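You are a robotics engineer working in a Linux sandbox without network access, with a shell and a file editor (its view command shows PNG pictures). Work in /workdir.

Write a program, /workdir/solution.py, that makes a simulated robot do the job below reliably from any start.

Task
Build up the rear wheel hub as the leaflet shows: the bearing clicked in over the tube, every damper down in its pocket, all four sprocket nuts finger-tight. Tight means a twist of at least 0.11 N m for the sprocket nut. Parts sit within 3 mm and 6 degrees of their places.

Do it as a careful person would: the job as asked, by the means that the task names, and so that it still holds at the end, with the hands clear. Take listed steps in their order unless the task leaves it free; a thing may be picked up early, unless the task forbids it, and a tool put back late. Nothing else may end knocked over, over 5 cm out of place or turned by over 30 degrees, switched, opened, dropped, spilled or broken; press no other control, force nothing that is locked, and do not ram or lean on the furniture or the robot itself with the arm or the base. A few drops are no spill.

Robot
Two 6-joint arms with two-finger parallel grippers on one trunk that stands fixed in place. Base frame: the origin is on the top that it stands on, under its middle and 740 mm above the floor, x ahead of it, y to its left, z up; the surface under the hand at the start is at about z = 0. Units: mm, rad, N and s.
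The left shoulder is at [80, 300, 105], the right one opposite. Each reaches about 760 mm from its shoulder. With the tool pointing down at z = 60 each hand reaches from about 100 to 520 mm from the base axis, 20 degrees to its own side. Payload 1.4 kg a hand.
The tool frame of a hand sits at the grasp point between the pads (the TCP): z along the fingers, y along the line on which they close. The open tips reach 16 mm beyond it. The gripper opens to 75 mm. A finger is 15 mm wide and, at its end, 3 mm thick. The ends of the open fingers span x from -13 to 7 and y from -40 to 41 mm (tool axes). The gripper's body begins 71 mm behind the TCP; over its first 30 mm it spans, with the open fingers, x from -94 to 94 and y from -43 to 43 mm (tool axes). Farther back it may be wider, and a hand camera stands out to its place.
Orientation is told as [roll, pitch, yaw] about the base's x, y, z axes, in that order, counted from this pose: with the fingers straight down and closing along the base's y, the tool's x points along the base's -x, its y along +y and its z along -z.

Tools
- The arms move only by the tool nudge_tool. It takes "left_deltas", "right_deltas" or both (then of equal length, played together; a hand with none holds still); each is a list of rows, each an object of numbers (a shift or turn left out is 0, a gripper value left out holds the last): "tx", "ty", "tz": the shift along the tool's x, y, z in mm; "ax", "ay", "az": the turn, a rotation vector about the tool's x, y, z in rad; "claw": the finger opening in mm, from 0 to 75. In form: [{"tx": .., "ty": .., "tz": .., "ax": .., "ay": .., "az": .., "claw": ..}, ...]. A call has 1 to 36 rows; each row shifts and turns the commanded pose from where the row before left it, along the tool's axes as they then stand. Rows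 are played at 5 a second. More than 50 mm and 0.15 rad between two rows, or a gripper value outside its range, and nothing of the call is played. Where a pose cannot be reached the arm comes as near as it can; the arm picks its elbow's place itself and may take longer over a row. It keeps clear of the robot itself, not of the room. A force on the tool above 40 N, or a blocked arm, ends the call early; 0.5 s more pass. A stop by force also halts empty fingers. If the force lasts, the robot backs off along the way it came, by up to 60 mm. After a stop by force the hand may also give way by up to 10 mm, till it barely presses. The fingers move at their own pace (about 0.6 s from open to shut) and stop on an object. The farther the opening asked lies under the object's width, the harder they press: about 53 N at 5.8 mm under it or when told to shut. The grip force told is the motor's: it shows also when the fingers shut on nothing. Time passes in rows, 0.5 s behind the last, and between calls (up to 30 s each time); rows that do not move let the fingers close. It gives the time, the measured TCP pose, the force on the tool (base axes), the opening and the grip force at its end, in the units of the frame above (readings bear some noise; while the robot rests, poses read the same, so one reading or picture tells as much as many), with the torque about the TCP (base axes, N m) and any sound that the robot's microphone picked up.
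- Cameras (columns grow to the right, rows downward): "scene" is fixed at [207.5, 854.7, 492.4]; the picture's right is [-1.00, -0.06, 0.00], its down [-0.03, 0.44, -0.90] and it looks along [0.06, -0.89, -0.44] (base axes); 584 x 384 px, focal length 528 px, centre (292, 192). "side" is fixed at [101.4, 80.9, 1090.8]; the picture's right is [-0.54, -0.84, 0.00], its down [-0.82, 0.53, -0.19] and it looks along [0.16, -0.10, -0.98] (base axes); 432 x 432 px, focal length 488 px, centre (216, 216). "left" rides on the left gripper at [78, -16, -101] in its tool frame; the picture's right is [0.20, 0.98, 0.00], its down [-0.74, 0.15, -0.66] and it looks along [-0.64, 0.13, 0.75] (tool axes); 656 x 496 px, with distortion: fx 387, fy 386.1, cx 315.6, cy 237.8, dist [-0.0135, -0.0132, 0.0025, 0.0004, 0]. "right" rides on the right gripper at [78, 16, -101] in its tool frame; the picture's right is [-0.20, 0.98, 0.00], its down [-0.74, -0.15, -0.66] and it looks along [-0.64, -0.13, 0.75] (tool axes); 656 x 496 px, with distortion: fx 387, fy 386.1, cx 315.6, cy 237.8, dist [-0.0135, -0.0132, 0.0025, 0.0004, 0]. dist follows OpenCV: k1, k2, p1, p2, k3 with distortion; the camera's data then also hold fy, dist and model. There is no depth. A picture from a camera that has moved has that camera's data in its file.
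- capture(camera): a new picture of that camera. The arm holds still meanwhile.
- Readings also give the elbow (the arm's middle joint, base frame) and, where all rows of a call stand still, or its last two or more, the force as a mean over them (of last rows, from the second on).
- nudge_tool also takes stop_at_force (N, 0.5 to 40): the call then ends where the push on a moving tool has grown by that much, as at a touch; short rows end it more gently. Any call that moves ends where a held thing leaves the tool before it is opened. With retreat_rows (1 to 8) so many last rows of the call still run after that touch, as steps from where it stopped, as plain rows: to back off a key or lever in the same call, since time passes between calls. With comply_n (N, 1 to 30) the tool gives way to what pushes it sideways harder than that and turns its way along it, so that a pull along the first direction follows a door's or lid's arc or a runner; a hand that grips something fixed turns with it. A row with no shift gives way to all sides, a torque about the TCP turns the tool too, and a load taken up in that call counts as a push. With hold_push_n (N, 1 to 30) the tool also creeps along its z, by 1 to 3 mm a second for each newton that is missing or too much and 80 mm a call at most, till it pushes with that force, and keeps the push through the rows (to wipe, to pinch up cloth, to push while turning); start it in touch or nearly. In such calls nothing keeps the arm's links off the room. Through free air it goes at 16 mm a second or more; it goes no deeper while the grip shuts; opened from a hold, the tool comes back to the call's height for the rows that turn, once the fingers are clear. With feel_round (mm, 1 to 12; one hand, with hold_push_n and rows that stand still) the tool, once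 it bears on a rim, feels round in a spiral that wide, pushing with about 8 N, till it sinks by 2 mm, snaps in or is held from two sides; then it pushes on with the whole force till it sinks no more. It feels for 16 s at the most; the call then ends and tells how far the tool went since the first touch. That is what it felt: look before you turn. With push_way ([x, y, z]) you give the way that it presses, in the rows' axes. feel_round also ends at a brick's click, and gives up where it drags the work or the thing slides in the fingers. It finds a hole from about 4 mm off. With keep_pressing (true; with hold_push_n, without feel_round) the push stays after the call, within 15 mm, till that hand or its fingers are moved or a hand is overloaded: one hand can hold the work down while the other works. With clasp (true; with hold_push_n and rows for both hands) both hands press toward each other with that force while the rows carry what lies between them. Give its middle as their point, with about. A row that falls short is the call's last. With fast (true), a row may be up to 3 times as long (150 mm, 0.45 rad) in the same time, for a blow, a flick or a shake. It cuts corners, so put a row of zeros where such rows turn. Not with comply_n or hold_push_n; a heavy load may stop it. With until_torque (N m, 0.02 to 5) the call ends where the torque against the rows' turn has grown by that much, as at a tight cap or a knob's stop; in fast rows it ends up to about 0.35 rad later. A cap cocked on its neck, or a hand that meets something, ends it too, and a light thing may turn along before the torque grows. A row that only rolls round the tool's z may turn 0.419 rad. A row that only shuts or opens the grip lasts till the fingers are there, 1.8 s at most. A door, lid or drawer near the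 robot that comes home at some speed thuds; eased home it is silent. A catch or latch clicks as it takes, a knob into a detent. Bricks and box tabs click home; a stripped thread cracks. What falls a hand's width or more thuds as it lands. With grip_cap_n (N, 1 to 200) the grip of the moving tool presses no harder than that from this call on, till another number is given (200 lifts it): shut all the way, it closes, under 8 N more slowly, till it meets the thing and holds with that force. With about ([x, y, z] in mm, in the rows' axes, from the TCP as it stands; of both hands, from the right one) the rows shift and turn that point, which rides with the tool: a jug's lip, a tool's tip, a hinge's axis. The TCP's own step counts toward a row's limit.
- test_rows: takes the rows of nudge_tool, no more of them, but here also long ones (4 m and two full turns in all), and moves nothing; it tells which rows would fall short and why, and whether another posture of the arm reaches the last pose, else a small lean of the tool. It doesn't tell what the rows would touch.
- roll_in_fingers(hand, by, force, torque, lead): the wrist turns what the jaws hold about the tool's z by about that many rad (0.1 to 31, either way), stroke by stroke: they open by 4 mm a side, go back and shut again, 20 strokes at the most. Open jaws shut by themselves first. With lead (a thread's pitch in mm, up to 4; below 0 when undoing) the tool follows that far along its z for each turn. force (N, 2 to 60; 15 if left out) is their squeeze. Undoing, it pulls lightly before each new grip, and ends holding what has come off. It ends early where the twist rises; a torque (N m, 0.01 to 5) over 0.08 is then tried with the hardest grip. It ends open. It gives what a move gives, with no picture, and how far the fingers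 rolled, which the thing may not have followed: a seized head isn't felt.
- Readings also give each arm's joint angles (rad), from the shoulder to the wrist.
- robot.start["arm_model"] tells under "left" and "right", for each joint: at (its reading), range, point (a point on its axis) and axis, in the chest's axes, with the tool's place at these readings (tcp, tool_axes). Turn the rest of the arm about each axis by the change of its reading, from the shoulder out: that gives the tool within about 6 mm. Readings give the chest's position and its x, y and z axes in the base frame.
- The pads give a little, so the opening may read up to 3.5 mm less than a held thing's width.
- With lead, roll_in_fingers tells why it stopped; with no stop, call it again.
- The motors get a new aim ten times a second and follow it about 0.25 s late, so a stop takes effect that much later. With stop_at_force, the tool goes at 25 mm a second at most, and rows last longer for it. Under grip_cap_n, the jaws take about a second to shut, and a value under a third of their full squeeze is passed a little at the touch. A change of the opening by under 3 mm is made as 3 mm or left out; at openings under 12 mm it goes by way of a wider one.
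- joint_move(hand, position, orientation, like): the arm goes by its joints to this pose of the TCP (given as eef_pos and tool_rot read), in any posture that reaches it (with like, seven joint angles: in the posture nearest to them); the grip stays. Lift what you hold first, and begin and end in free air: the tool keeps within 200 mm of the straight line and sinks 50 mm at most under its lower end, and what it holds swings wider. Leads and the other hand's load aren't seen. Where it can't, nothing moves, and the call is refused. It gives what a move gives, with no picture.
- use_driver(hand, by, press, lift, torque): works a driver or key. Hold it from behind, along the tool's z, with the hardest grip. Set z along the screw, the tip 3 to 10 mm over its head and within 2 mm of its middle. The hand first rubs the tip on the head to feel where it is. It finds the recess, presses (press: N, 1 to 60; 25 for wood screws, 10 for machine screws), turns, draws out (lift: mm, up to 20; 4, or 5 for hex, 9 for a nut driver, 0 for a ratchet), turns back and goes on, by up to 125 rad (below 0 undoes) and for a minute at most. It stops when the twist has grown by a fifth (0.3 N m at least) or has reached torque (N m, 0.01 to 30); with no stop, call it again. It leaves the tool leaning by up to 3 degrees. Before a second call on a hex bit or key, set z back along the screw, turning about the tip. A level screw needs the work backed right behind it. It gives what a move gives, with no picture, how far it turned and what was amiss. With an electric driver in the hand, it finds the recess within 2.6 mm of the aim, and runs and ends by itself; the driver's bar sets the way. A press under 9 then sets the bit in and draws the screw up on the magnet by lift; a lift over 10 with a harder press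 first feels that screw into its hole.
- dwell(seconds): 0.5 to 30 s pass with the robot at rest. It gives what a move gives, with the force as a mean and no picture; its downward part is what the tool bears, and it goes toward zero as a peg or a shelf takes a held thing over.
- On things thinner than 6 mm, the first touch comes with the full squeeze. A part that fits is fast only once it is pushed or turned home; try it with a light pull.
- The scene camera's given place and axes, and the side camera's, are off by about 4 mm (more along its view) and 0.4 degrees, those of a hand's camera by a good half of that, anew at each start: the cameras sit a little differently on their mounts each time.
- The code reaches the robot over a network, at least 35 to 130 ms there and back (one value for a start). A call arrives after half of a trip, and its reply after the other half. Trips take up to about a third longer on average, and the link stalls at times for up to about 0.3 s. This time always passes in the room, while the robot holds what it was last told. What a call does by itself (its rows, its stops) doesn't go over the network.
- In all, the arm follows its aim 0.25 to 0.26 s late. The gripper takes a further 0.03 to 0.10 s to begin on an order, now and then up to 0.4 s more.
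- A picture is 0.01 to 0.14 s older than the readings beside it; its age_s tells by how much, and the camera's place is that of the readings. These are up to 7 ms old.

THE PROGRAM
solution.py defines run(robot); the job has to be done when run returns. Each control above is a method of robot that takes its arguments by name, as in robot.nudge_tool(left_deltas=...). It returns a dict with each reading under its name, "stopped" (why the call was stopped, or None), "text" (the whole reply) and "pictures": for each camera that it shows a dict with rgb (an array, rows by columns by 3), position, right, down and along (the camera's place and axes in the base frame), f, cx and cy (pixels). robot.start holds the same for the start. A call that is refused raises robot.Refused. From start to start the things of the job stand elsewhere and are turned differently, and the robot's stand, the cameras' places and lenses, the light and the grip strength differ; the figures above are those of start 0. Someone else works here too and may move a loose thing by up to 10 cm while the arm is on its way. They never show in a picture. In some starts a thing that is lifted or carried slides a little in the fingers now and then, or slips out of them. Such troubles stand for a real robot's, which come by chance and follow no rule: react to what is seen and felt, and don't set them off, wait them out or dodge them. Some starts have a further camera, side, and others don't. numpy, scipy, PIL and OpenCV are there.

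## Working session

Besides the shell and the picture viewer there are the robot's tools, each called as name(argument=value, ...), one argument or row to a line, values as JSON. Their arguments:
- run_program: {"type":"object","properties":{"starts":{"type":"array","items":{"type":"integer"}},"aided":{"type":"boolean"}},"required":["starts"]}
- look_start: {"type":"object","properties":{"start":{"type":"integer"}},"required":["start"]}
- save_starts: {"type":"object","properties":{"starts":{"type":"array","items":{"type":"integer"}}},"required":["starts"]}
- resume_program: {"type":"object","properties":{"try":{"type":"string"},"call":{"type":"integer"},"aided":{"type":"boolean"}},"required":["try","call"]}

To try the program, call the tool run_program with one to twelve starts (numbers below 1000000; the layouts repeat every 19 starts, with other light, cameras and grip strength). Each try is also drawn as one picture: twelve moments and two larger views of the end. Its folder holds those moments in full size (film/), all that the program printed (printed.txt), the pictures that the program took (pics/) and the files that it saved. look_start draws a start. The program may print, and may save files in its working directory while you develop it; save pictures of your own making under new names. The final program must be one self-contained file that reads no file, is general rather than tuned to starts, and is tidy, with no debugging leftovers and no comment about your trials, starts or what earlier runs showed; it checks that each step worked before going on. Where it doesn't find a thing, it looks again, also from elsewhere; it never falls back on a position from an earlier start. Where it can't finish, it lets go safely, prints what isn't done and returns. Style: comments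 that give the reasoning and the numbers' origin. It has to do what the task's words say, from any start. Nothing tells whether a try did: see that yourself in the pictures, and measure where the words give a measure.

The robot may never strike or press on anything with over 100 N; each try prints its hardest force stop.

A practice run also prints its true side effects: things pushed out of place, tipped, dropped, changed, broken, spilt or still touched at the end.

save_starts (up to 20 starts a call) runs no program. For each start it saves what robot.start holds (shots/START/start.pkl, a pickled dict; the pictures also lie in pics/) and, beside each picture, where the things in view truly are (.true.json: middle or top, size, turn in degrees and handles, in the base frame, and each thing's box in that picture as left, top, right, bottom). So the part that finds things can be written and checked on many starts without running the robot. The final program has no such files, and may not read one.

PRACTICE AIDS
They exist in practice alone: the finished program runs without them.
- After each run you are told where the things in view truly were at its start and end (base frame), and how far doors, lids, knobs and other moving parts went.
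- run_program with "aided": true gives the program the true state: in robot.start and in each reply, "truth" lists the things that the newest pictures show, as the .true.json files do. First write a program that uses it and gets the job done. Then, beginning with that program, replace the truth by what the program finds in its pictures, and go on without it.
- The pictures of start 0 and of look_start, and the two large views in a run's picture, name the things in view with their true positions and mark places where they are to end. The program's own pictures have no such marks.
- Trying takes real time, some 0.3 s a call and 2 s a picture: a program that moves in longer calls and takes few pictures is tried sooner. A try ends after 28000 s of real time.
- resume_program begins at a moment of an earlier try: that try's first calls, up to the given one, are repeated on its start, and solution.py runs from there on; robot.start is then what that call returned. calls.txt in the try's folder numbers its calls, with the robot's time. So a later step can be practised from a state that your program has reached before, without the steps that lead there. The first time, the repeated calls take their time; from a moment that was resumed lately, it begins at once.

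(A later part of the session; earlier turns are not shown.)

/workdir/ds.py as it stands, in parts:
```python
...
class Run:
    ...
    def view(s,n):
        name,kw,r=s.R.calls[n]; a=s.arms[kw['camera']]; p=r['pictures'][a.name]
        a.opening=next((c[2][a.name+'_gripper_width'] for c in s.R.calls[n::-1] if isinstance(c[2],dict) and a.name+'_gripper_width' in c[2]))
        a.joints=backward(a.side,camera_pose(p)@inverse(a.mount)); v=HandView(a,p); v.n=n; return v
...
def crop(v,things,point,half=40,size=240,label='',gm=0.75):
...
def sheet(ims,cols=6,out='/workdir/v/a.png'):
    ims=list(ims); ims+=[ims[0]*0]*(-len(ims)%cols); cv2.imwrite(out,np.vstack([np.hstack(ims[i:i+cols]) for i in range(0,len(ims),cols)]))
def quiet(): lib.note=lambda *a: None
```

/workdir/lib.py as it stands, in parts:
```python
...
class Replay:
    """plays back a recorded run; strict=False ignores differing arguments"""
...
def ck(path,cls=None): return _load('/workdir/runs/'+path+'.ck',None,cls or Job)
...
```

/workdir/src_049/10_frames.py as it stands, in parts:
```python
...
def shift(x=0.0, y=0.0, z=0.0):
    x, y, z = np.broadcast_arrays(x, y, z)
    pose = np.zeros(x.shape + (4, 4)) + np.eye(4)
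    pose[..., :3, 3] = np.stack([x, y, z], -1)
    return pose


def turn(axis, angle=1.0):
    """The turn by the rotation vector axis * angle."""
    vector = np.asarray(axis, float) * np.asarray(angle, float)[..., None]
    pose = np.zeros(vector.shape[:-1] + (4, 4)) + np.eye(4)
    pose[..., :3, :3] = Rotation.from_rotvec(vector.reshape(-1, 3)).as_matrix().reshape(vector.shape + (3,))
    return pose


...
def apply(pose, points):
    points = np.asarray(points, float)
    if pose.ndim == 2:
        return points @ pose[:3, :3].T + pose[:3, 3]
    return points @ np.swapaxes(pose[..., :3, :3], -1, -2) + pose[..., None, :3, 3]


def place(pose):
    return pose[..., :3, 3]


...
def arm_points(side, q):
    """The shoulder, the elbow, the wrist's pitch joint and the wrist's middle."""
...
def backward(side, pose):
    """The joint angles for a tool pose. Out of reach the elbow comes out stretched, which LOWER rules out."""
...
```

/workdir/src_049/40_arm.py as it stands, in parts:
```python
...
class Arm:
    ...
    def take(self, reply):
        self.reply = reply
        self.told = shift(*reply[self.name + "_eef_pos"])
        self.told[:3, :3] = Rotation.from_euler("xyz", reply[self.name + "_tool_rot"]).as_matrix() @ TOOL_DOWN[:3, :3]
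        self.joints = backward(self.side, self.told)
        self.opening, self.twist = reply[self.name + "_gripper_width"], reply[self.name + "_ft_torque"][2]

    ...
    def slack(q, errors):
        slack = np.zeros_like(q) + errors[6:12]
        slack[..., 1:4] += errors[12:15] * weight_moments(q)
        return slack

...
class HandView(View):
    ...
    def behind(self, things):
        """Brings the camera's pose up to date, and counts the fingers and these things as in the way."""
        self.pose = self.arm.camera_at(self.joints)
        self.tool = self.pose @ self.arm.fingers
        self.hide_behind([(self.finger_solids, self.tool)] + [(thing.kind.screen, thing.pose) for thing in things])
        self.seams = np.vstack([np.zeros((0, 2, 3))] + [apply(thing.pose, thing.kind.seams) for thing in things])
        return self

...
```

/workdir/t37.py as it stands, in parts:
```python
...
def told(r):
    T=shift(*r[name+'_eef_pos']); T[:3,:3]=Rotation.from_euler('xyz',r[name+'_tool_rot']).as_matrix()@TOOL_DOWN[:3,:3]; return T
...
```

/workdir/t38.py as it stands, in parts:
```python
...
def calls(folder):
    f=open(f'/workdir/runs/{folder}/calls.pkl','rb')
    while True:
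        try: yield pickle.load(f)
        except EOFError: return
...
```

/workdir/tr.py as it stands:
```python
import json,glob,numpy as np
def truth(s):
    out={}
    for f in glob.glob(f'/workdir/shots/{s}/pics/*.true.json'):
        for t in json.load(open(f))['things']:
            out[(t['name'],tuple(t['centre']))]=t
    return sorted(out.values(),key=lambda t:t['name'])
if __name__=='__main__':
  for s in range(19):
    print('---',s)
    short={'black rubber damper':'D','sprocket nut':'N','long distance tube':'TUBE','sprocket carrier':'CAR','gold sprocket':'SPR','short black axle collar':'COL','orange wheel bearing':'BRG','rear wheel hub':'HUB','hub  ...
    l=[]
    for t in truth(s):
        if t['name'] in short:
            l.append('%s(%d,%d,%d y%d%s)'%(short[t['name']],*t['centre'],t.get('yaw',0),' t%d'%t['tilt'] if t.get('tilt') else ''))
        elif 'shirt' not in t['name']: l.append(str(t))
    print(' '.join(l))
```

View /workdir/v/a.png

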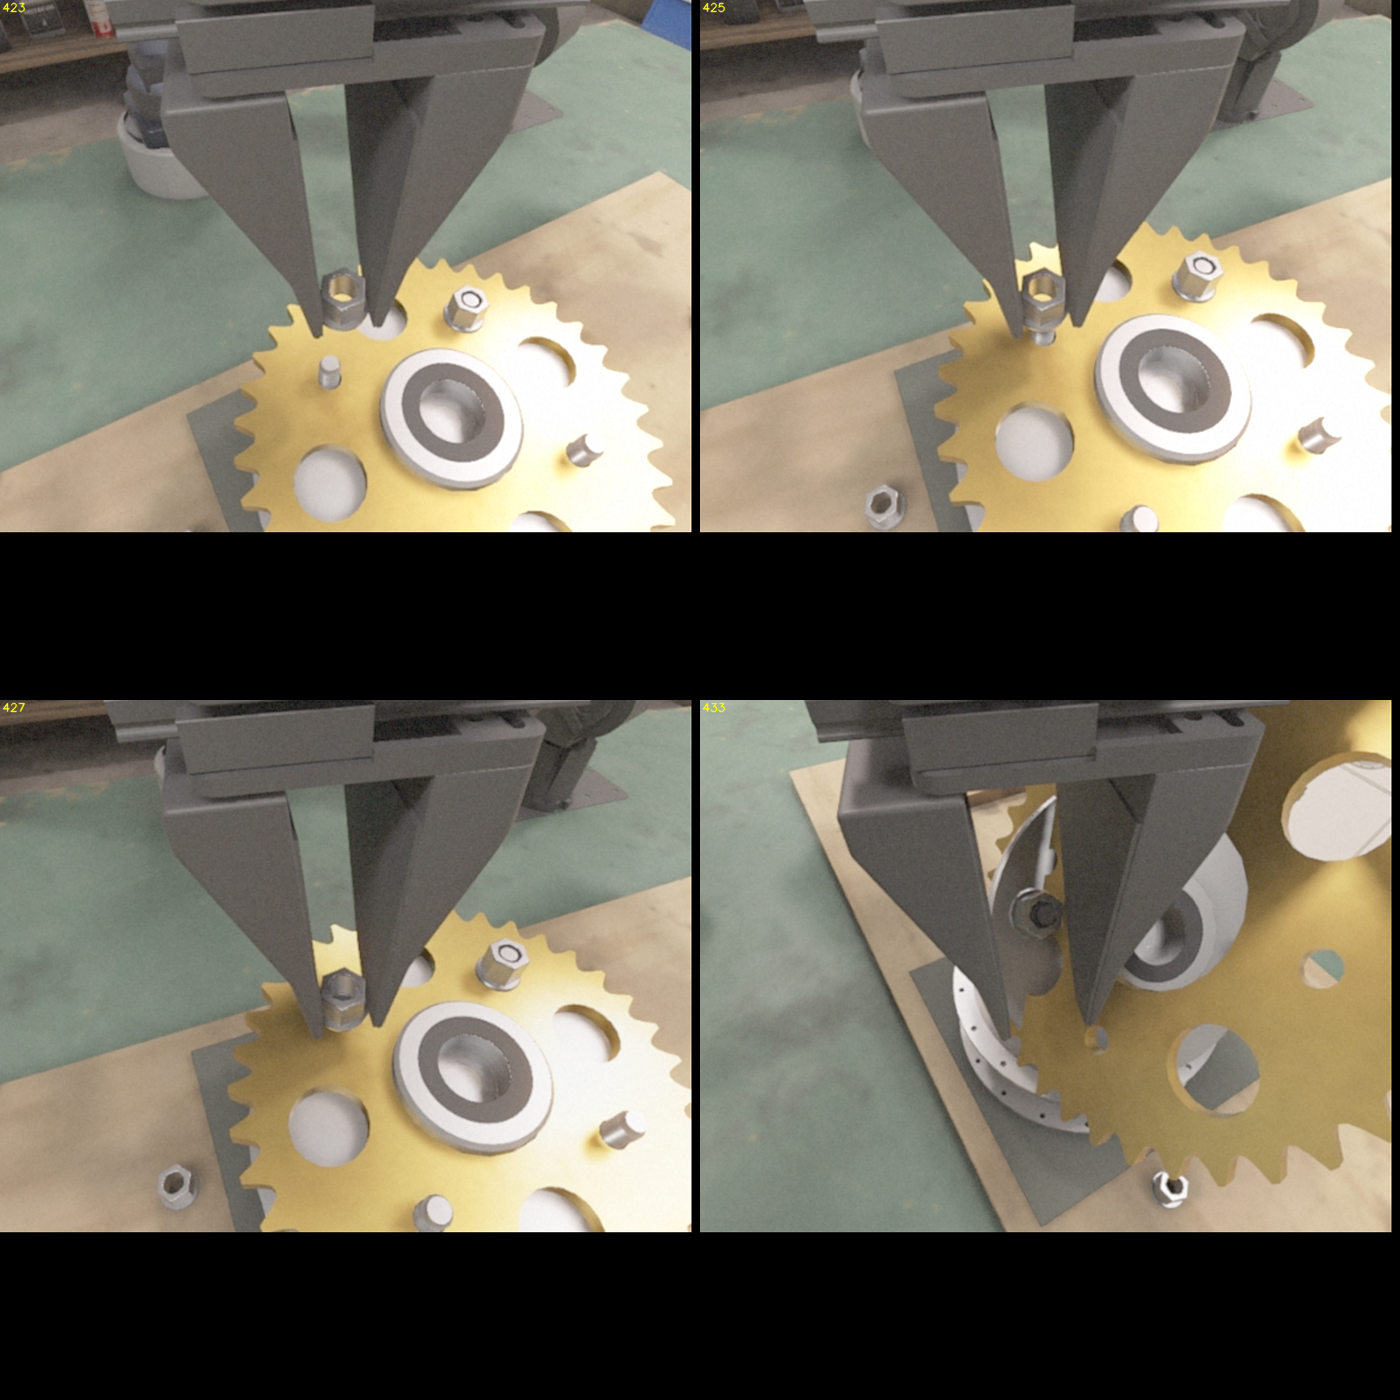

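```bash
cd /workdir && cat > t69.py <<'E'
from ds import *
import sys
quiet(); R=Replay('049_start252')
np.set_printoptions(precision=3,suppress=True,linewidth=220)
a=Arm(R,'right'); a.take(R.calls[426][2]); P=a.told@shift(z=4)
print(a.joints)
for row in R.calls[428][1]['right_deltas']:
    v=np.array(list(row.values())); P=P@shift(*v[:3])@turn(v[3:]); q=backward(-1,P); print(place(P),q, arm_points(-1,q)[1:].round().ravel())
a.take(R.calls[428][2]); print(a.joints, arm_points(-1,a.joints)[1:].round().ravel())
job=ck('049_start252/left4'); arm=job.arms[0]; print(arm.errors[:6],arm.errors[6:12],arm.errors[12:15]); print(arm.slack(a.joints,arm.errors))
print(R.start['arm_model']['right'])
E
python3 t69.py; grep -a "stopped\|stops so far" runs/049_start252/log.txt | cut -c1-200 | head; cat src/60_room.py
```

```text
[0.975 0.165 1.64  1.233 0.052 1.848]
[285.124 -27.132 121.959] [0.984 0.187 1.633 1.222 0.042 1.717] [  98. -242.  364.  238.  -32.  362.  242.  -26.  288.]
[284.353 -27.668 121.754] [0.991 0.21  1.605 1.233 0.033 1.589] [ 101. -237.  363.  239.  -26.  362.  243.  -20.  289.]
[283.549 -28.116 121.604] [0.995 0.234 1.575 1.245 0.026 1.462] [ 104. -232.  362.  241.  -20.  362.  245.  -15.  289.]
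[282.72  -28.468 121.509] [0.997 0.258 1.543 1.259 0.019 1.338] [ 107. -227.  360.  244.  -15.  363.  248.  -10.  289.]
[281.877 -28.718 121.467] [0.997 0.283 1.511 1.275 0.013 1.216] [ 111. -221.  358.  248.   -9.  363.  251.   -5.  289.]
[281.031 -28.861 121.479] [0.995 0.309 1.477 1.292 0.009 1.096] [ 115. -216.  357.  252.   -4.  363.  254.   -0.  289.]
[280.196 -28.894 121.54 ] [0.991 0.334 1.443 1.309 0.005 0.978] [ 118. -211.  354.  257.   -0.  363.  259.    3.  289.]
[279.382 -28.816 121.648] [0.985 0.359 1.409 1.327 0.003 0.861] [ 122. -206.  352.  262.    4.  363.  263.    7.  289.]
[278.603 -28.628 121.799] [0.978 0.383 1.375 1.346 0.001 0.746] [ 126. -202.  350.  267.    7.  363.  269.   10.  289.]
[277.87  -28.332 121.989] [0.969 0.406 1.343 1.365 0.001 0.633] [ 130. -198.  348.  273.   10.  363.  274.   12.  289.]
[277.195 -27.933 122.216] [0.959 0.428 1.312 1.383 0.002 0.521] [ 134. -194.  345.  279.   12.  363.  280.   13.  289.]
[276.59  -27.436 122.473] [0.948 0.448 1.283 1.401 0.004 0.409] [ 138. -191.  343.  285.   13.  363.  285.   14.  289.]
[276.065 -26.85  122.758] [0.936 0.466 1.257 1.418 0.006 0.299] [ 142. -188.  341.  291.   14.  363.  291.   14.  289.]
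[275.63  -26.183 123.065] [0.923 0.481 1.234 1.433 0.01  0.19 ] [ 146. -187.  339.  297.   14.  363.  297.   13.  289.]
[275.292 -25.445 123.391] [0.909 0.495 1.214 1.447 0.014 0.081] [ 149. -185.  337.  303.   13.  363.  303.   12.  289.]
[0.966 0.456 1.178 1.558 0.033 0.155] [ 137. -188.  342.  279.   16.  386.  277.   13.  312.]
[-0.001 -0.025  0.004  0.231  1.678 -4.673] [ 0.027 -0.005  0.016  0.013 -0.061  0.091] [ 0.022  0.001 -0.002]
[ 0.027  0.011  0.017  0.013 -0.061  0.091]
{'at': [0.00401, 0.43511, 0.0, 1.26973, 1.43361, 1.56696, 0.01326], 'range': [[-2.58309, 3.01942], [-1.53589, 2.05949], [0.0, 0.0], [0.03491, 3.05433], [-1.53589, 1.53589], [0.03491, 3.10669], [-2.05949, 2.05949]], 'point': [[60.0, -300.0, -40.9], [80.0, -299.9, 0.0], [80.0, -299.9, 0.0], [191.3, -299.4, 239.4], [442.1, -298.4, 266.2], [481.8, -298.3, 192.3], [442.4, -298.3, 156.9]], 'axis': [[0.0, 0.0, 1.0], [-0.0041, 1.0, 0.0], [0.0, 0.0, 0.0], [-0.0041, 1.0, 0.0], [-0.0041, 1.0, 0.0], [-1.0, -0.0041, -0.0033], [0.0033, 0.0038, -1.0]], 'slides': [False, False, False, False, False, False, False], 'tcp': [398.9, -297.4, 25.7], 'tool_axes': [[-1.0, 0.0092, -0.0032], [0.0092, 1.0, 0.0038], [0.0033, 0.0038, -1.0]]}
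[377 1783s]     > nudge_tool stopped in row 27 (left hand): the torque grew by the amount asked; the commanded pose is now the measured one
[385 1823s]     > nudge_tool stopped in row 2 (left hand): the held thing left the tool; the commanded pose is now the measured one
[385 1823s] TROUBLE stopped in row 2 (left hand): the held thing left the tool; the commanded pose is now the measured one
[397 1867s]     > nudge_tool stopped in row 3 (left hand): the torque grew by the amount asked; the commanded pose is now the measured one
[428 1985s]     > nudge_tool stopped in row 15 (right hand): the force on the tool passed its limit at 156 N (the readings are from after the stop); the commanded pose is now the measured one
[428 1985s] TROUBLE stopped in row 15 (right hand): the force on the tool passed its limit at 156 N (the readings are from after the stop); the commanded pose is now the measured one
[464 2029s]     > nudge_tool stopped in row 6 (right hand): the force on the tool passed its limit at 40 N (the readings are from after the stop); the commanded pose is now the measured one
[464 2029s] TROUBLE stopped in row 6 (right hand): the force on the tool passed its limit at 40 N (the readings are from after the stop); the commanded pose is now the measured one
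[480 2072s]     > nudge_tool stopped in row 11 (left hand): the force on the tool passed its limit at 40 N (the readings are from after the stop); the commanded pose is now the measured one
[480 2072s] TROUBLE stopped in row 11 (left hand): the force on the tool passed its limit at 40 N (the readings are from after the stop); the commanded pose is now the measured one
# ---------------------------------------------------------------- keeping clear of things

FAR = 45.0  # gaps beyond this aren't told apart
TRAVEL_GAP = 18.0  # the arm cuts corners and sags by about a centimetre
TRAVEL_FLOOR = 42.0  # with that gap, above the tallest loose part, wherever someone may have put it
FOOT = block([-40, -108, -105], [41, 108, -33])  # about the arm's base


def gap_to_self(side, q, points):
    """How far the hand's points stay off the arm's foot and its upper arm. The sizes are where test_rows balks, and 5 mm."""
    least = np.where(points[:, 0] > 35, 42, 52)  # the camera's points, and the others
    points, joints = apply(forward(side, q), points), arm_points(side, q)
    beside, upper = points - joints[..., :1, :], joints[..., 1:2, :] - joints[..., :1, :]
    along = np.clip((beside * upper).sum(-1, keepdims=True) / UPPER_ARM ** 2, 0, 1)
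    return np.minimum(np.linalg.norm(beside - along * upper, axis=-1) - least, FOOT.distance(points - arm_base(side))).min(-1)


class Room:
    """All that is known to stand on the table."""

    def __init__(self):
        self.things = [Thing(STAND, np.eye(4))]
        self.board = self.mat = None
        self.assembly = []  # the hub and what is on it, from below
        self.base = None  # the topmost big thing of the assembly, which takes the next part
        self.chance = np.random.default_rng(0)

    def furnish(self, landmarks):
        """Takes in the big things, and what goes with them."""
        self.board, self.base = landmarks[BOARD], landmarks[HUB]
        square = turn(Z, yaw_of(self.board.pose))
        self.mat = Thing(MAT, shift(*place(self.base.pose)[:2]) @ square)
        bars = Thing(BARS, shift(*place(landmarks[SPROCKET].pose)[:2], BOARD_TOP) @ square)
        self.things += [*landmarks.values(), self.mat, bars, Thing(SURROUNDINGS, self.board.pose)]
        self.assembly.append(self.base)

    def besides(self, *these):
        return [thing for thing in self.things if thing not in these]

    def loose(self, *kinds):
        return [thing for thing in self.besides(*self.assembly) if thing.kind in kinds]

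    def move_assembly(self, pose):
        change = rigid(pose @ inverse(self.base.pose))
        for thing in self.assembly:
            thing.pose = change @ thing.pose

    def gaps(self, points, without=(), floor=0.0):
        flat = points.reshape(-1, 3)
        gaps = np.minimum(flat[:, 2] - floor, 2 * FAR)
        for thing in self.besides(*without):
            corners = apply(thing.pose, thing.kind.points)
            near = np.flatnonzero(((flat > corners.min(0) - 2 * FAR) & (flat < corners.max(0) + 2 * FAR)).all(1))
            local = apply(inverse(thing.pose), flat[near])
            for solid in thing.kind.bulk:
                close = np.linalg.norm(local - solid.middle, axis=1) - solid.radius < gaps[near]
                gaps[near[close]] = np.minimum(gaps[near[close]], solid.distance(local[close]))
        return gaps.reshape(points.shape[:-1])

    def clearance(self, arm, q, opening, without=(), load=None, floor=0.0):
        """The least gap of the hand, the forearm and a load's points, for each set of joint angles."""
        points = hand_points(arm.side, opening)
        # The robot stops short of itself by the angles that it reads, but it is the true ones that would touch.
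        inner = np.minimum(gap_to_self(arm.side, q, points), gap_to_self(arm.side, q + arm.slack(q, arm.errors), points))
        # The form is known less well far from the tips: 4 mm less at 100 mm.
        radii = 0.04 * (TIP - points[:, 2])
        points, radii = np.vstack([points, [-WRIST_TO_TCP[0], 0, -120]]), np.r_[radii, 36]
        if load is not None:
            points, radii = np.vstack([points, load]), np.r_[radii, np.zeros(len(load))]
        _, elbow, pitch, wrist = np.moveaxis(arm.links(q)[..., None, :], -3, 0)
        gaps = self.gaps(np.concatenate([apply(arm.tool_at(q), points), elbow, (elbow + pitch) / 2, pitch, wrist], -2), without, floor)
        return np.minimum(np.minimum(gaps - np.r_[radii, 55, 45, 50, 55], FAR).min(-1), inner)

    def routes(self, arm, goal, opening):
        """Ways by the joints from the arm's present goal to another, the clear and short ones first."""
        load = apply(arm.hold, arm.held.kind.points) if arm.held else None
        start, tight = arm.goal, []
        ways = [[goal]] + [[lifted(start, up), lifted(goal, down), goal] for up, down in SWINGS]
        ways += [[lifted(start, 0.3), np.r_[start[0], HIGH, start[4:]], np.r_[goal[0], HIGH, goal[4:]], lifted(goal, 0.3), goal]]
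        # Where those won't do, the joints take turns in a chance order, or make a detour.
        mixes = start + (goal - start) * self.chance.random((40, 2, 6)).round() + self.chance.normal(0, 0.12, (40, 1, 6))
        ways += [[lifted(start, 0.1), *lifted(np.clip(mix, LOWER + 0.1, UPPER - 0.1), 0.3), lifted(goal, 0.1), goal] for mix in mixes]
        for corners in ways:
            path = np.vstack([start, arm.filled(corners, 14.0)])
            gaps = self.clearance(arm, path, opening, [arm.held], load)
            heights = self.clearance(arm, path, opening, self.things, load, TRAVEL_FLOOR)
            along = np.r_[0, np.cumsum(np.linalg.norm(np.diff(place(forward(arm.side, path)), axis=0), axis=1))]
            # Both ends may be tight, but the way has to open out from them.
            lack = max((np.minimum(np.minimum(has[0] + slope * along, has[-1] + slope * (along[-1] - along)) - 2, TRAVEL_GAP) - has).max()
                       for has, slope in ((gaps, 0.15), (heights, 0.3)))
            if lack <= 0:
                yield corners
            elif gaps.min() > min(gaps[0], gaps[-1], 8) - 2:
                tight.append((lack, len(tight), corners))
        yield from (corners for _, _, corners in sorted(tight))


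SWINGS = sorted(((up, down) for up in (0, 0.12, 0.25, 0.45) for down in (0, 0.12, 0.25, 0.45) if up + down), key=sum)
HIGH = [-0.45, 1.8, 1.35]  # shoulder, elbow and wrist with the tips some 220 mm up
```

```bash
cd /workdir && cat > t70.py <<'E'
from ds import *
import sys
quiet(); r=Run(sys.argv[1]); half=float(sys.argv[2]); ims=[]
for n in map(int,sys.argv[3:]):
    v=r.view(n).behind([]); p=apply(v.tool,[0,0,14.]); ims.append(crop(v,[],p,half,400,str(n),0.6))
sheet(ims,3)
E
python3 t70.py 049_start252 22 417 423 425 427 401 384; cat cr.py
```

```text
# cr.py RUN half call...: crops around the fingertips (raw | overlay picture of the run)
from ds import *
import sys
quiet(); r=Run(sys.argv[1]); half=float(sys.argv[2]); ims=[]
for n in map(int,sys.argv[3:]):
    v=r.view(n).behind([]); p=apply(v.tool,[0,0,14.]); f=f'/workdir/runs/{r.name}/o{n:04d}.jpg'
    if os.path.exists(f):
        o=cv2.imread(f)[::-1,::-1]; px=(v.pixels(p)+.5)*2-.5; size=340; sc=size/(2*half*v.scale(p))/2
        im=cv2.warpAffine(np.ascontiguousarray(o),np.array([[sc,0,size/2-sc*px[0]],[0,sc,size/2-sc*px[1]]]),(size,size),flags=cv2.INTER_CUBIC)[::-1,::-1]
        im=np.ascontiguousarray((255*(im/255)**.75).astype(np.uint8)); cv2.putText(im,str(n),(2,14),0,.5,(0,255,255),1,cv2.LINE_AA); ims.append(im)
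    else: ims.append(crop(v,[],p,half,340,str(n)))
sheet(ims,4)
```

View /workdir/v/a.png

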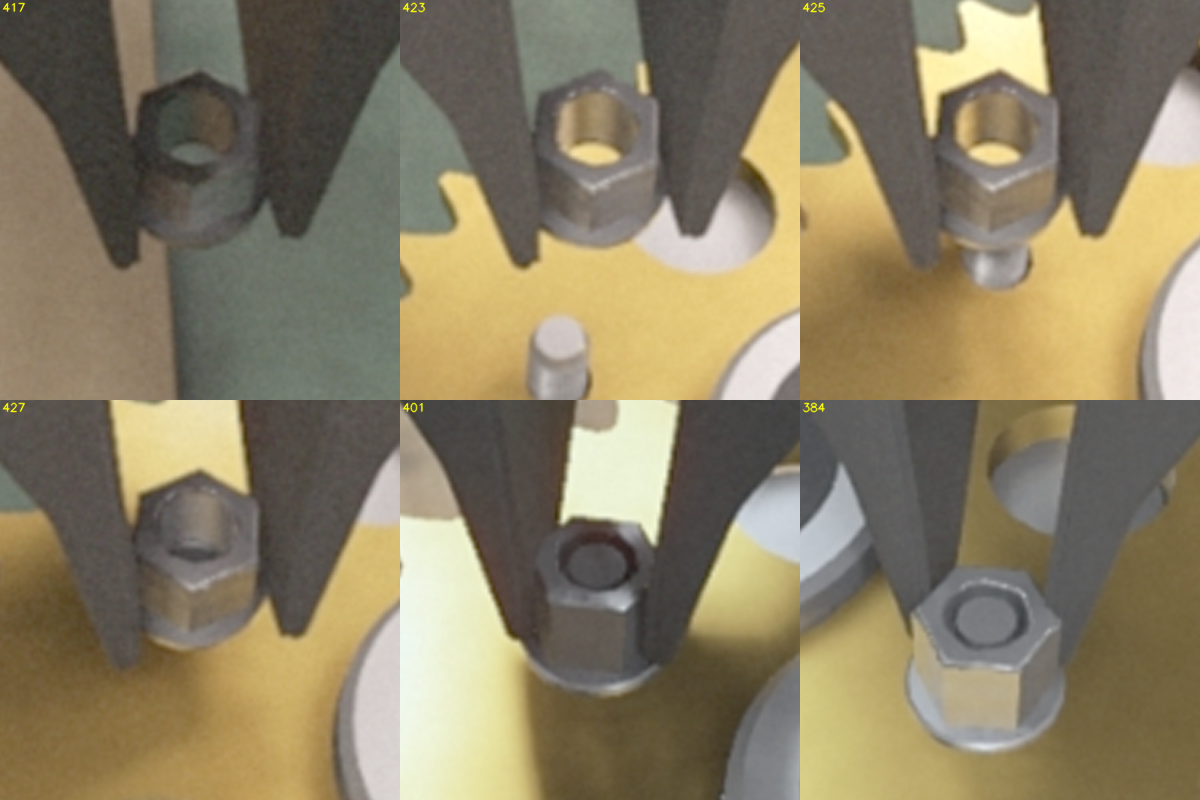

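```bash
cd /workdir && cat > t71.py <<'E'
import glob,re
rows=[]
for f in sorted(glob.glob('runs/04[2459]_start*/log.txt')+glob.glob('runs/039_start*/log.txt')):
    plan=None; L=open(f,errors='ignore').read().split('\n')
    for i,l in enumerate(L):
        if 'PLAN nut' in l: plan=l
        m=re.search(r'took nut ([\d.]+) \[(.*)\]',l)
        if m and plan and 'True' in plan:
            o=float(m.group(1)); e=[float(x) for x in m.group(2).split()]
            held=[re.search(r'held nut ([\d.]+) (-?\d+) ([\d.]+)',x) for x in L[i:i+14]]; held=[h.group(3) for h in held if h]
            rows.append((o,f.split('/')[1],l.split()[0],e[5],held[:3]))
rows.sort()
import collections
print(len(rows),sorted(collections.Counter(round(r[0]*2)/2 for r in rows).items()))
for r in rows:
    if r[0]>13.0: print(r)
import numpy as np
z=np.array([r[3] for r in rows]); print(z.mean(),z.std(),np.sort(z)[:10])
E
python3 t71.py; grep -a "base hub\|base wheel\|base carrier\|PLAN\|TROUBLE\|TURNED" runs/049_start264/log.txt | sed 's/  */ /g' | awk '{ if ($3=="base") { gsub(/[\[\]]/," "); n=NF; if ($(n-3)^2>2 || $(n-2)^2>9 || $(n-1)^2>9) print } else print }' | cut -c1-150 | head -90
```

```text
209 [(0.0, 1), (12.0, 1), (13.5, 71), (14.0, 79), (15.0, 17), (15.5, 25), (16.0, 15)]
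(13.6, '039_start132', '[323', 1.23, ['0.76', '0.71', '0.73'])
(13.6, '039_start132', '[388', 0.37, ['0.84', '0.67', '0.69'])
(13.6, '039_start132', '[482', 0.75, ['0.74', '0.69', '0.67'])
(13.6, '042_start198', '[298', -0.35, ['0.62', '0.48', '0.61'])
(13.6, '042_start198', '[371', -0.15, ['0.63', '0.64', '0.72'])
(13.6, '042_start198', '[434', 0.19, ['0.72', '0.78', '0.73'])
(13.6, '042_start198', '[497', -0.82, ['0.61', '0.65', '0.65'])
(13.6, '044_start217', '[291', -0.86, ['0.59', '0.71', '0.71'])
(13.6, '044_start217', '[359', 0.23, ['0.64', '0.58', '0.52'])
(13.6, '044_start217', '[493', 0.46, ['0.61', '0.64', '0.56'])
(13.6, '044_start225', '[311', 0.33, ['0.65', '0.7', '0.7'])
(13.6, '044_start225', '[394', -1.08, ['0.72', '0.61', '0.71'])
(13.6, '044_start225', '[463', 0.59, ['0.69', '0.59', '0.59'])
(13.6, '044_start225', '[526', 0.11, ['0.72', '0.55', '0.57'])
(13.6, '044_start227', '[433', 0.59, ['0.69', '0.67', '0.67'])
(13.6, '044_start227', '[499', 0.35, ['0.79', '0.77', '0.74'])
(13.6, '044_start227', '[568', 0.07, ['0.67', '0.78', '0.78'])
(13.6, '045_start235', '[320', 0.07, ['0.48', '0.62', '0.64'])
(13.6, '045_start240', '[327', -0.11, ['0.56', '0.51', '0.59'])
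(13.6, '045_start240', '[388', 0.34, ['0.69', '0.77', '0.7'])
(13.6, '045_start240', '[491', -0.35, ['0.63', '0.82', '0.81'])
(13.6, '045_start240', '[598', 0.22, ['0.68', '0.69', '0.61'])
(13.6, '049_start265', '[590', 0.31, ['0.79', '0.64', '0.75'])
(13.6, '049_start265', '[656', -0.44, ['0.79', '0.64', '0.64'])
(13.6, '049_start265', '[730', 0.69, ['0.7', '0.8', '0.76'])
(13.7, '039_start124', '[433', 1.4, ['0.7', '0.73', '0.76'])
(13.7, '039_start124', '[527', 0.63, ['0.75', '0.72', '0.71'])
(13.7, '039_start124', '[633', 0.44, ['0.73', '0.74', '0.8'])
(13.7, '039_start125', '[436', 0.01, ['0.62', '0.65', '0.66'])
(13.7, '039_start126', '[292', -1.03, ['0.72', '0.64', '0.61'])
(13.7, '039_start126', '[432', 0.98, ['0.69', '0.74', '0.71'])
(13.7, '039_start128', '[360', -0.16, ['0.73', '0.68', '0.72'])
(13.7, '039_start128', '[436', 0.33, ['0.76', '0.82', '0.82'])
(13.7, '039_start130', '[322', 0.11, ['0.62', '0.7', '0.67'])
(13.7, '039_start130', '[386', -0.17, ['0.68', '0.63', '0.67'])
(13.7, '039_start130', '[450', -1.32, ['0.68', '0.58', '0.63'])
(13.7, '039_start130', '[520', 0.33, ['0.69', '0.54', '0.55'])
(13.7, '042_start192', '[350', -0.88, ['0.76', '0.64', '0.5'])
(13.7, '042_start192', '[413', 0.22, ['0.82', '0.78', '0.78'])
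(13.7, '042_start204', '[646', -0.11, ['0.77', '0.67', '0.72'])
(13.7, '042_start207', '[282', -0.31, ['0.6', '0.64', '0.66'])
(13.7, '042_start207', '[342', 0.21, ['0.76', '0.74', '0.71'])
(13.7, '042_start207', '[422', 0.32, ['0.62', '0.71', '0.76'])
(13.7, '044_start214', '[316', -0.26, ['0.65', '0.69', '0.68'])
(13.7, '044_start214', '[379', 0.35, ['0.71', '0.67', '0.69'])
(13.7, '044_start220', '[302', 0.75, ['0.67', '0.65', '0.65'])
(13.7, '044_start220', '[379', 0.18, ['0.65', '0.64', '0.66'])
(13.7, '044_start220', '[447', -0.57, ['0.7', '0.72', '0.78'])
(13.7, '044_start220', '[540', 0.84, ['0.7', '0.78', '0.75'])
(13.7, '044_start223', '[372', 0.23, ['0.77', '0.71', '0.7'])
(13.7, '045_start236', '[290', -1.08, ['0.64', '0.71', '0.76'])
(13.7, '045_start236', '[353', 0.23, ['0.67', '0.69', '0.64'])
(13.7, '045_start236', '[414', 0.53, ['0.77', '0.79', '0.76'])
(13.7, '045_start237', '[378', 0.38, ['0.56', '0.69', '0.58'])
(13.7, '045_start237', '[396', 0.12, ['0.69', '0.58', '0.6'])
(13.7, '045_start237', '[462', -0.86, ['0.74', '0.81', '0.79'])
(13.7, '045_start237', '[549', 0.94, ['0.68', '0.62', '0.66'])
(13.7, '045_start237', '[634', 1.24, ['0.77', '0.76', '0.71'])
(13.7, '049_start250', '[314', 1.11, ['0.71', '0.72', '0.77'])
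(13.7, '049_start250', '[386', 1.13, ['0.69', '0.72', '0.73'])
(13.7, '049_start250', '[450', -0.11, ['0.73', '0.74', '0.82'])
(13.7, '049_start250', '[554', 0.65, ['0.72', '0.86', '0.81'])
(13.7, '049_start253', '[315', 0.64, ['0.82', '0.8', '0.79'])
(13.7, '049_start257', '[329', 0.9, ['0.83', '0.74', '0.77'])
(13.7, '049_start257', '[394', -0.95, ['0.7', '0.72', '0.71'])
(13.7, '049_start257', '[486', 0.32, ['0.73', '0.7', '0.7'])
(13.7, '049_start257', '[603', 0.44, ['0.62', '0.87', '0.82'])
(13.7, '049_start262', '[317', -0.52, ['0.62', '0.79', '0.79'])
(13.7, '049_start262', '[405', -0.28, ['0.45', '0.74', '0.67'])
(13.7, '049_start262', '[484', -0.26, ['0.81', '0.77', '0.75'])
(13.7, '049_start264', '[839', 0.65, ['0.84', '0.81', '0.8'])
(13.8, '039_start119', '[1157', 0.37, ['0.76', '0.72'])
(13.8, '039_start119', '[668', -1.12, ['0.76', '0.6'])
(13.8, '039_start119', '[916', 0.34, ['0.79', '0.68'])
(13.8, '039_start120', '[348', -0.56, ['0.7', '0.78', '0.73'])
(13.8, '039_start120', '[420', -1.17, ['0.69', '0.5', '0.59'])
(13.8, '039_start121', '[331', -0.6, ['0.68', '0.65', '0.73'])
(13.8, '039_start121', '[488', -0.25, ['0.62', '0.67', '0.76'])
(13.8, '039_start121', '[596', -0.26, ['0.81', '0.84', '0.77'])
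(13.8, '039_start129', '[287', -0.31, ['0.63', '0.68', '0.67'])
(13.8, '039_start129', '[348', 0.01, ['0.75', '0.69', '0.74'])
(13.8, '039_start129', '[410', -0.24, ['0.51', '0.63', '0.6'])
(13.8, '039_start129', '[474', 0.72, ['0.64', '0.66', '0.66'])
(13.8, '042_start190', '[288', -0.38, ['0.59', '0.69', '0.61'])
(13.8, '042_start190', '[423', 0.37, ['0.62', '0.67', '0.74'])
(13.8, '042_start193', '[285', 0.45, ['0.78', '0.85', '0.78'])
(13.8, '042_start193', '[347', -0.96, ['0.63', '0.68', '0.68'])
(13.8, '042_start193', '[530', 1.29, ['0.69', '0.81', '0.78'])
(13.8, '042_start195', '[336', 0.01, ['0.62', '0.57', '0.58'])
(13.8, '042_start195', '[401', -0.19, ['0.72', '0.7', '0.78'])
(13.8, '042_start195', '[465', 0.3, ['0.62', '0.52', '0.57'])
(13.8, '042_start197', '[330', 0.18, ['0.66', '0.67', '0.59'])
(13.8, '042_start197', '[395', 1.01, ['0.58', '0.64', '0.65'])
(13.8, '042_start197', '[536', 0.6, ['0.74', '0.6', '0.67'])
(13.8, '042_start203', '[363', -0.11, ['0.69', '0.62', '0.7'])
(13.8, '044_start223', '[311', -0.03, ['0.74', '0.69', '0.71'])
(13.8, '044_start223', '[457', -0.39, ['0.77', '0.64', '0.67'])
(13.8, '045_start229', '[289', 0.25, ['0.6', '0.54', '0.55'])
(13.8, '045_start229', '[353', 0.81, ['0.71', '0.68', '0.72'])
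(13.8, '045_start229', '[416', -0.1, ['0.77', '0.82', '0.81'])
(13.8, '045_start229', '[511', 0.28, ['0.66', '0.69', '0.73'])
(13.8, '045_start230', '[352', -0.33, ['0.73', '0.76', '0.82'])
(13.8, '045_start230', '[411', 0.08, ['0.74', '0.81', '0.77'])
(13.8, '045_start231', '[294', 0.64, ['0.75', '0.88', '0.86'])
(13.8, '045_start231', '[358', -0.32, ['0.62', '0.6', '0.65'])
(13.8, '045_start231', '[435', 0.39, ['0.72', '0.79', '0.8'])
(13.8, '045_start243', '[310', -0.81, ['0.58', '0.71', '0.7'])
(13.8, '045_start243', '[372', -0.36, ['0.52', '0.7', '0.73'])
(13.8, '045_start243', '[431', 0.54, ['0.8', '0.55', '0.63'])
(13.8, '045_start243', '[494', -0.49, ['0.59', '0.71', '0.71'])
(13.8, '049_start247', '[320', -0.58, ['0.73', '0.75', '0.71'])
(13.8, '049_start247', '[387', 1.02, ['0.68', '0.58', '0.6'])
(13.8, '049_start247', '[457', 0.67, ['0.71', '0.75', '0.78'])
(13.8, '049_start247', '[530', 0.64, ['0.77', '0.85', '0.86'])
(13.8, '049_start252', '[332', -0.31, ['0.68', '0.62', '0.51'])
(13.8, '049_start255', '[299', -0.38, ['0.63', '0.65', '0.68'])
(13.8, '049_start255', '[366', 0.55, ['0.68', '0.59', '0.57'])
(13.8, '049_start255', '[428', 0.43, ['0.7', '0.72', '0.74'])
(13.8, '049_start255', '[508', -0.63, ['0.64', '0.6', '0.59'])
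(13.8, '049_start260', '[326', 0.77, ['0.75', '0.7', '0.66'])
(13.8, '049_start260', '[413', 0.2, ['0.75', '0.63', '0.61'])
(13.9, '039_start125', '[368', 0.96, ['0.66', '0.59', '0.68'])
(13.9, '039_start125', '[514', 0.45, ['0.69', '0.73', '0.72'])
(13.9, '039_start126', '[358', -0.47, ['0.66', '0.63', '0.68'])
(13.9, '039_start128', '[503', -0.8, ['0.68', '0.68', '0.72'])
(13.9, '042_start190', '[501', 0.91, ['0.57', '0.81', '0.81'])
(13.9, '042_start199', '[290', 0.1, ['0.77', '0.55', '0.63'])
(13.9, '042_start199', '[352', -0.69, ['0.74', '0.75', '0.81'])
(13.9, '042_start199', '[414', 0.63, ['0.77', '0.65', '0.75'])
(13.9, '042_start199', '[505', 1.43, ['0.78', '0.78', '0.75'])
(13.9, '044_start213', '[320', 0.3, ['0.72', '0.67', '0.68'])
(13.9, '044_start213', '[380', 0.39, ['0.67', '0.63', '0.65'])
(13.9, '044_start213', '[590', 0.38, ['0.6', '0.66', '0.75'])
(13.9, '044_start214', '[441', -2.0, ['0.69', '0.51', '0.62'])
(13.9, '044_start215', '[357', 0.55, ['0.67', '0.85', '0.74'])
(13.9, '044_start215', '[439', 0.27, ['0.79', '0.67', '0.67'])
(13.9, '044_start219', '[389', -0.74, ['0.66', '0.71', '0.72'])
(13.9, '044_start219', '[592', 0.19, ['0.74', '0.78', '0.8'])
(13.9, '044_start221', '[315', 0.28, ['0.67', '0.62', '0.63'])
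(13.9, '044_start221', '[375', 0.52, ['0.78', '0.74', '0.76'])
(13.9, '044_start221', '[584', -0.06, ['0.8', '0.8'])
(13.9, '044_start221', '[837', 0.64, ['0.79', '0.74'])
(13.9, '044_start223', '[524', -0.52, ['0.86', '0.72', '0.76'])
(13.9, '045_start228', '[327', 0.01, ['0.56', '0.75', '0.77'])
(13.9, '045_start228', '[460', -0.31, ['0.74', '0.74', '0.74'])
(13.9, '045_start228', '[537', 0.5, ['0.84', '0.83', '0.81'])
(13.9, '045_start235', '[451', -0.53, ['0.64', '0.6', '0.68'])
(13.9, '045_start235', '[521', 0.17, ['0.72', '0.8', '0.83'])
(13.9, '049_start253', '[448', -0.29, ['0.74', '0.64', '0.64'])
(14.1, '049_start262', '[556', 0.42, ['0.76', '0.85', '0.76'])
(15.0, '045_start230', '[474', -0.34, ['0.71', '0.76', '0.76'])
(15.1, '039_start125', '[953', 0.69, ['0.61', '0.59', '0.55'])
(15.1, '039_start126', '[525', 0.08, ['0.78', '0.6', '0.62'])
(15.1, '042_start192', '[478', -0.16, ['0.78', '0.78', '0.84'])
(15.1, '049_start253', '[624', -0.18, ['0.77', '0.8', '0.79'])
(15.1, '049_start264', '[714', 0.47, ['0.73', '0.64', '0.66'])
(15.2, '039_start132', '[569', 0.23, ['0.75', '0.78', '0.84'])
(15.2, '042_start197', '[464', -0.17, ['0.63', '0.68', '0.77'])
(15.2, '042_start203', '[621', -0.19, ['0.67', '0.66', '0.72'])
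(15.2, '042_start204', '[413', -1.17, ['0.82', '0.69', '0.73'])
(15.2, '042_start207', '[404', -1.45, ['0.68', '0.62', '0.71'])
(15.2, '042_start207', '[507', -0.73, ['0.77', '0.63', '0.65'])
(15.2, '044_start213', '[443', -0.45, ['0.57', '0.6', '0.62'])
(15.2, '044_start215', '[552', 0.63, ['0.64', '0.71', '0.73'])
(15.2, '044_start221', '[1343', 0.38, ['0.77', '0.74'])
(15.2, '044_start221', '[458', 0.18, ['0.72', '0.77', '0.8'])
(15.2, '049_start260', '[584', 0.34, ['0.75', '0.6', '0.67'])
(15.3, '039_start119', '[469', -0.98, ['0.74', '0.78', '0.77'])
(15.3, '045_start228', '[396', -0.8, ['0.73', '0.67', '0.64'])
(15.3, '049_start264', '[534', 0.55, ['0.63', '0.71', '0.72'])
(15.4, '039_start120', '[283', -0.24, ['0.68', '0.7', '0.71'])
(15.4, '039_start120', '[549', 0.29, ['0.71', '0.71', '0.67'])
(15.4, '042_start203', '[541', -0.24, ['0.73', '0.79', '0.8'])
(15.4, '044_start219', '[484', -1.01, ['0.65', '0.67', '0.71'])
(15.4, '045_start231', '[417', -1.23, ['0.77', '0.72', '0.79'])
(15.4, '045_start235', '[381', -0.74, ['0.64', '0.69', '0.71'])
(15.4, '049_start260', '[503', -0.25, ['0.65', '0.8', '0.81'])
(15.5, '039_start124', '[364', -0.59, ['0.69', '0.74', '0.71'])
(15.5, '039_start125', '[351', -0.07, ['0.66', '0.59', '0.68'])
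(15.5, '042_start193', '[416', -0.42, ['0.81', '0.81', '0.83'])
(15.5, '044_start215', '[277', -0.76, ['0.64', '0.57', '0.71'])
(15.5, '049_start252', '[414', -2.09, ['0.37', '0.59', '0.57'])
(15.6, '039_start119', '[535', -0.79, ['0.7', '0.69', '0.72'])
(15.6, '039_start121', '[410', -0.68, ['0.62', '0.67', '0.6'])
(15.6, '042_start195', '[545', 0.1, ['0.88', '0.69', '0.68'])
(15.6, '044_start223', '[390', -0.17, ['0.71', '0.7', '0.71'])
(15.6, '049_start253', '[383', -1.08, ['0.8', '0.79', '0.77'])
(15.7, '042_start190', '[355', -0.74, ['0.81', '0.7', '0.65'])
(15.7, '042_start192', '[289', -0.03, ['0.78', '0.67', '0.72'])
(15.7, '044_start217', '[421', -0.64, ['0.72', '0.77', '0.74'])
(15.7, '045_start230', '[286', -0.8, ['0.77', '0.71', '0.71'])
(15.7, '045_start231', '[518', -0.44, ['0.78', '0.69', '0.64'])
(15.8, '039_start125', '[325', -0.48, [])
(15.8, '039_start125', '[338', -0.8, ['0.66'])
(15.8, '039_start126', '[517', -0.18, ['0.78', '0.6', '0.62'])
(15.8, '039_start128', '[428', -1.39, ['0.76', '0.82', '0.82'])
(15.8, '044_start214', '[523', -0.31, ['0.77', '0.7', '0.7'])
(15.8, '044_start215', '[373', -0.46, ['0.85', '0.74', '0.78'])
(15.8, '044_start219', '[322', -0.61, ['0.77', '0.65', '0.73'])
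(15.8, '044_start221', '[1081', -0.03, ['0.73', '0.76'])
(15.8, '044_start221', '[1324', -0.82, ['0.75', '0.77', '0.74'])
(15.8, '044_start221', '[822', -0.35, ['0.77', '0.79', '0.74'])
(15.8, '044_start227', '[671', -0.09, ['0.65', '0.61', '0.61'])
(15.8, '045_start229', '[528', -0.43, ['0.69', '0.73', '0.76'])
(15.8, '049_start264', '[607', 0.61, ['0.75', '0.66', '0.69'])
(15.8, '049_start265', '[846', -0.27, ['0.79', '0.71', '0.71'])
(15.9, '042_start203', '[456', -0.97, ['0.72', '0.66', '0.69'])
-0.028038277511961727 0.6488440058977023 [-2.09 -2.   -1.45 -1.39 -1.32 -1.23 -1.17 -1.17 -1.12 -1.08]
[104 524s] PLAN tube [ 154. -223. 22.] 0 right lean 8 cost 2.21 True [ 0. 0. 78.]
[117 546s] TROUBLE the tube wasn't between the fingers
[125 563s] PLAN tube [ 154. -224. 22.] 0 right lean -8 cost 2.46 True [ 0. 0. 78.]
[138 586s] TROUBLE the tube wasn't between the fingers
[146 608s] PLAN tube [ 546. -215. 10.] 89 right lean 90 cost 27.31 False [150. 0. 10.]
[151 626s] TROUBLE the tube isn't where it was
[186 726s] PLAN tube [429. 406. 21.] 90 left lean 84 cost 26.98 False [150. 0. 10.]
[189 737s] TROUBLE the tube isn't where it was
[252 941s] PLAN tube [161. 32. 22.] 0 left lean -8 cost 1.69 True [ 0. 0. 78.]
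[270 986s] TURNED -4.0 0.82 0.54
[300 1096s] PLAN bearing [155. 92. 6.] 0 left lean 0 cost 2.33 True [ 0. 0. 72.]
[336 1181s] PLAN damper [ 387. -161. 21.] 0 right lean 0 cost 2.33 True [ -0. -38. 80.]
[370 1269s] PLAN damper [459. 66. 19.] 0 left lean -8 cost 2.55 True [ 0. 38. 80.]
 386 1316s  base hub 0.8 122  -0.08 0.01 -0.16 -0.91 -4.76 0.36 
[406 1387s] PLAN damper [ 342. -332. 14.] 17 right lean -8 cost 2.6 True [-38. 0. 80.]
 420 1435s  base hub 0.36 57  -0.02 0.1 -0.36 2.95 3.35 0.32 
 432 1471s  base hub 0.74 110  -0.1 -0.06 -0.09 1.33 -3.06 2.07 
[440 1492s] PLAN damper [ 254. -290. 23.] 0 right lean 8 cost 4.23 True [ 0. 38. 80.]
 469 1588s  base hub 0.82 95  -0.05 -0.03 0. 1.62 -3.9 0.35 
[477 1614s] PLAN carrier [267. 216. 33.] 0 left lean -4 cost 1.63 True [ 0. 0. 89.]
[501 1684s] PLAN sprocket [381. 327. 29.] 0 left lean 0 cost 3.07 True [ 0. 0. 44.]
[526 1758s] PLAN nut [ 359. -289. 18.] 0 right lean -4 cost 3.14 True [ 32. -32. 48.]
 540 1809s  base wheel 0.72 132  -0.01 -0.04 0.17 -0.95 4.32 1.88 
 559 1929s  base wheel 0.62 53   0.03 -0.06 -0.27 3.21 0.36 1.43 
 562 1964s  base wheel 0.44 77  -0.08 -0.08 -0.38 0.37 -3.98 2.61 
 562 1964s  base wheel 0.67 119  -0.12 0.11 0.11 -0.26 -3.9 3.71 
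[597 2381s] PLAN nut [ 467. -115. 18.] 0 right lean -12 cost 6.25 True [32. 32. 48.]
 613 2420s  base wheel 0.79 93  -0.14 -0.05 -0.01 -1.86 5.33 1.21 
 629 2494s  base wheel 0.71 88  -0.16 0.07 0.72 3.14 0.57 2.85 
 632 2526s  base wheel 0.66 88  -0.2 0.05 1.63 2.32 0.2 3.18 
 635 2552s  base wheel 0.52 72  -0.07 -0.02 -0.08 3.17 0.38 2.66 
[635 2553s] TURNED 3.0 0.76 0.51
 638 2585s  base wheel 0.12 17  -0.01 -0.01 1.05 1.23 -3.33 0.61 
 638 2585s  base wheel 0.69 109  -0.57 0.81 6.47 5.61 1.59 3.31 
[641 2610s] TROUBLE the right hand can't get there
 649 2629s  base wheel 0.76 143  -0.39 0.27 10.14 9.01 0.61 0.33 
 692 3015s  base wheel 0.71 128  -0.07 0.02 -2.16 -0.9 -0.1 0.46 
 693 3019s  base wheel 0.71 126  -0.07 0.03 -2.14 -0.82 -0.03 0.46 
[697 3037s] PLAN nut [ 481. -164. 6.] 0 right lean -6 cost 4.51 False [150. 0. 6.]
[702 3059s] TROUBLE the nut isn't where it was
[707 3071s] PLAN nut [ 503. -212. 6.] 0 right lean -16 cost 7.08 True [-32. -32. 48.]
 720 3104s  base wheel 0.65 100  -0.05 0.05 0. 2.52 4.59 2.55 
[781 3577s] PLAN nut [ 251. -311. 20.] 99 right lean -72 cost 13.7 False [ 250. -100. 21.]
[784 3588s] TROUBLE the nut isn't where it was
[792 3612s] TROUBLE the nut isn't where it was
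[832 3730s] PLAN nut [ 167. -117. 7.] 0 left lean -4 cost 3.23 True [-32. 32. 48.]
[902 4213s] PLAN collar [332. 326. 24.] 0 left lean -8 cost 2.12 True [ 0. 0. 47.]
[905 4221s] TROUBLE the collar isn't where it was
[957 4299s] PLAN collar [ 149. -233. 11.] 89 right lean -60 cost 8.67 False [150. 120. 14.]
[962 4308s] TROUBLE the collar lies otherwise than it seemed
[964 4311s] PLAN collar [ 146. -231. 13.] 0 right lean 8 cost 2.94 True [ 0. 0. 47.]
 979 4333s  base wheel 0.65 92  -0.02 -0.01 0.13 -0.44 5.52 1.1  
 995 4369s  base wheel 0.24 35   0.02 0.01 -0.25 0.8 -4. -0.07 
 995 4369s  base wheel 0.68 99   0.01 1.18 -0.33 0.88 -5.92 0.98 
```

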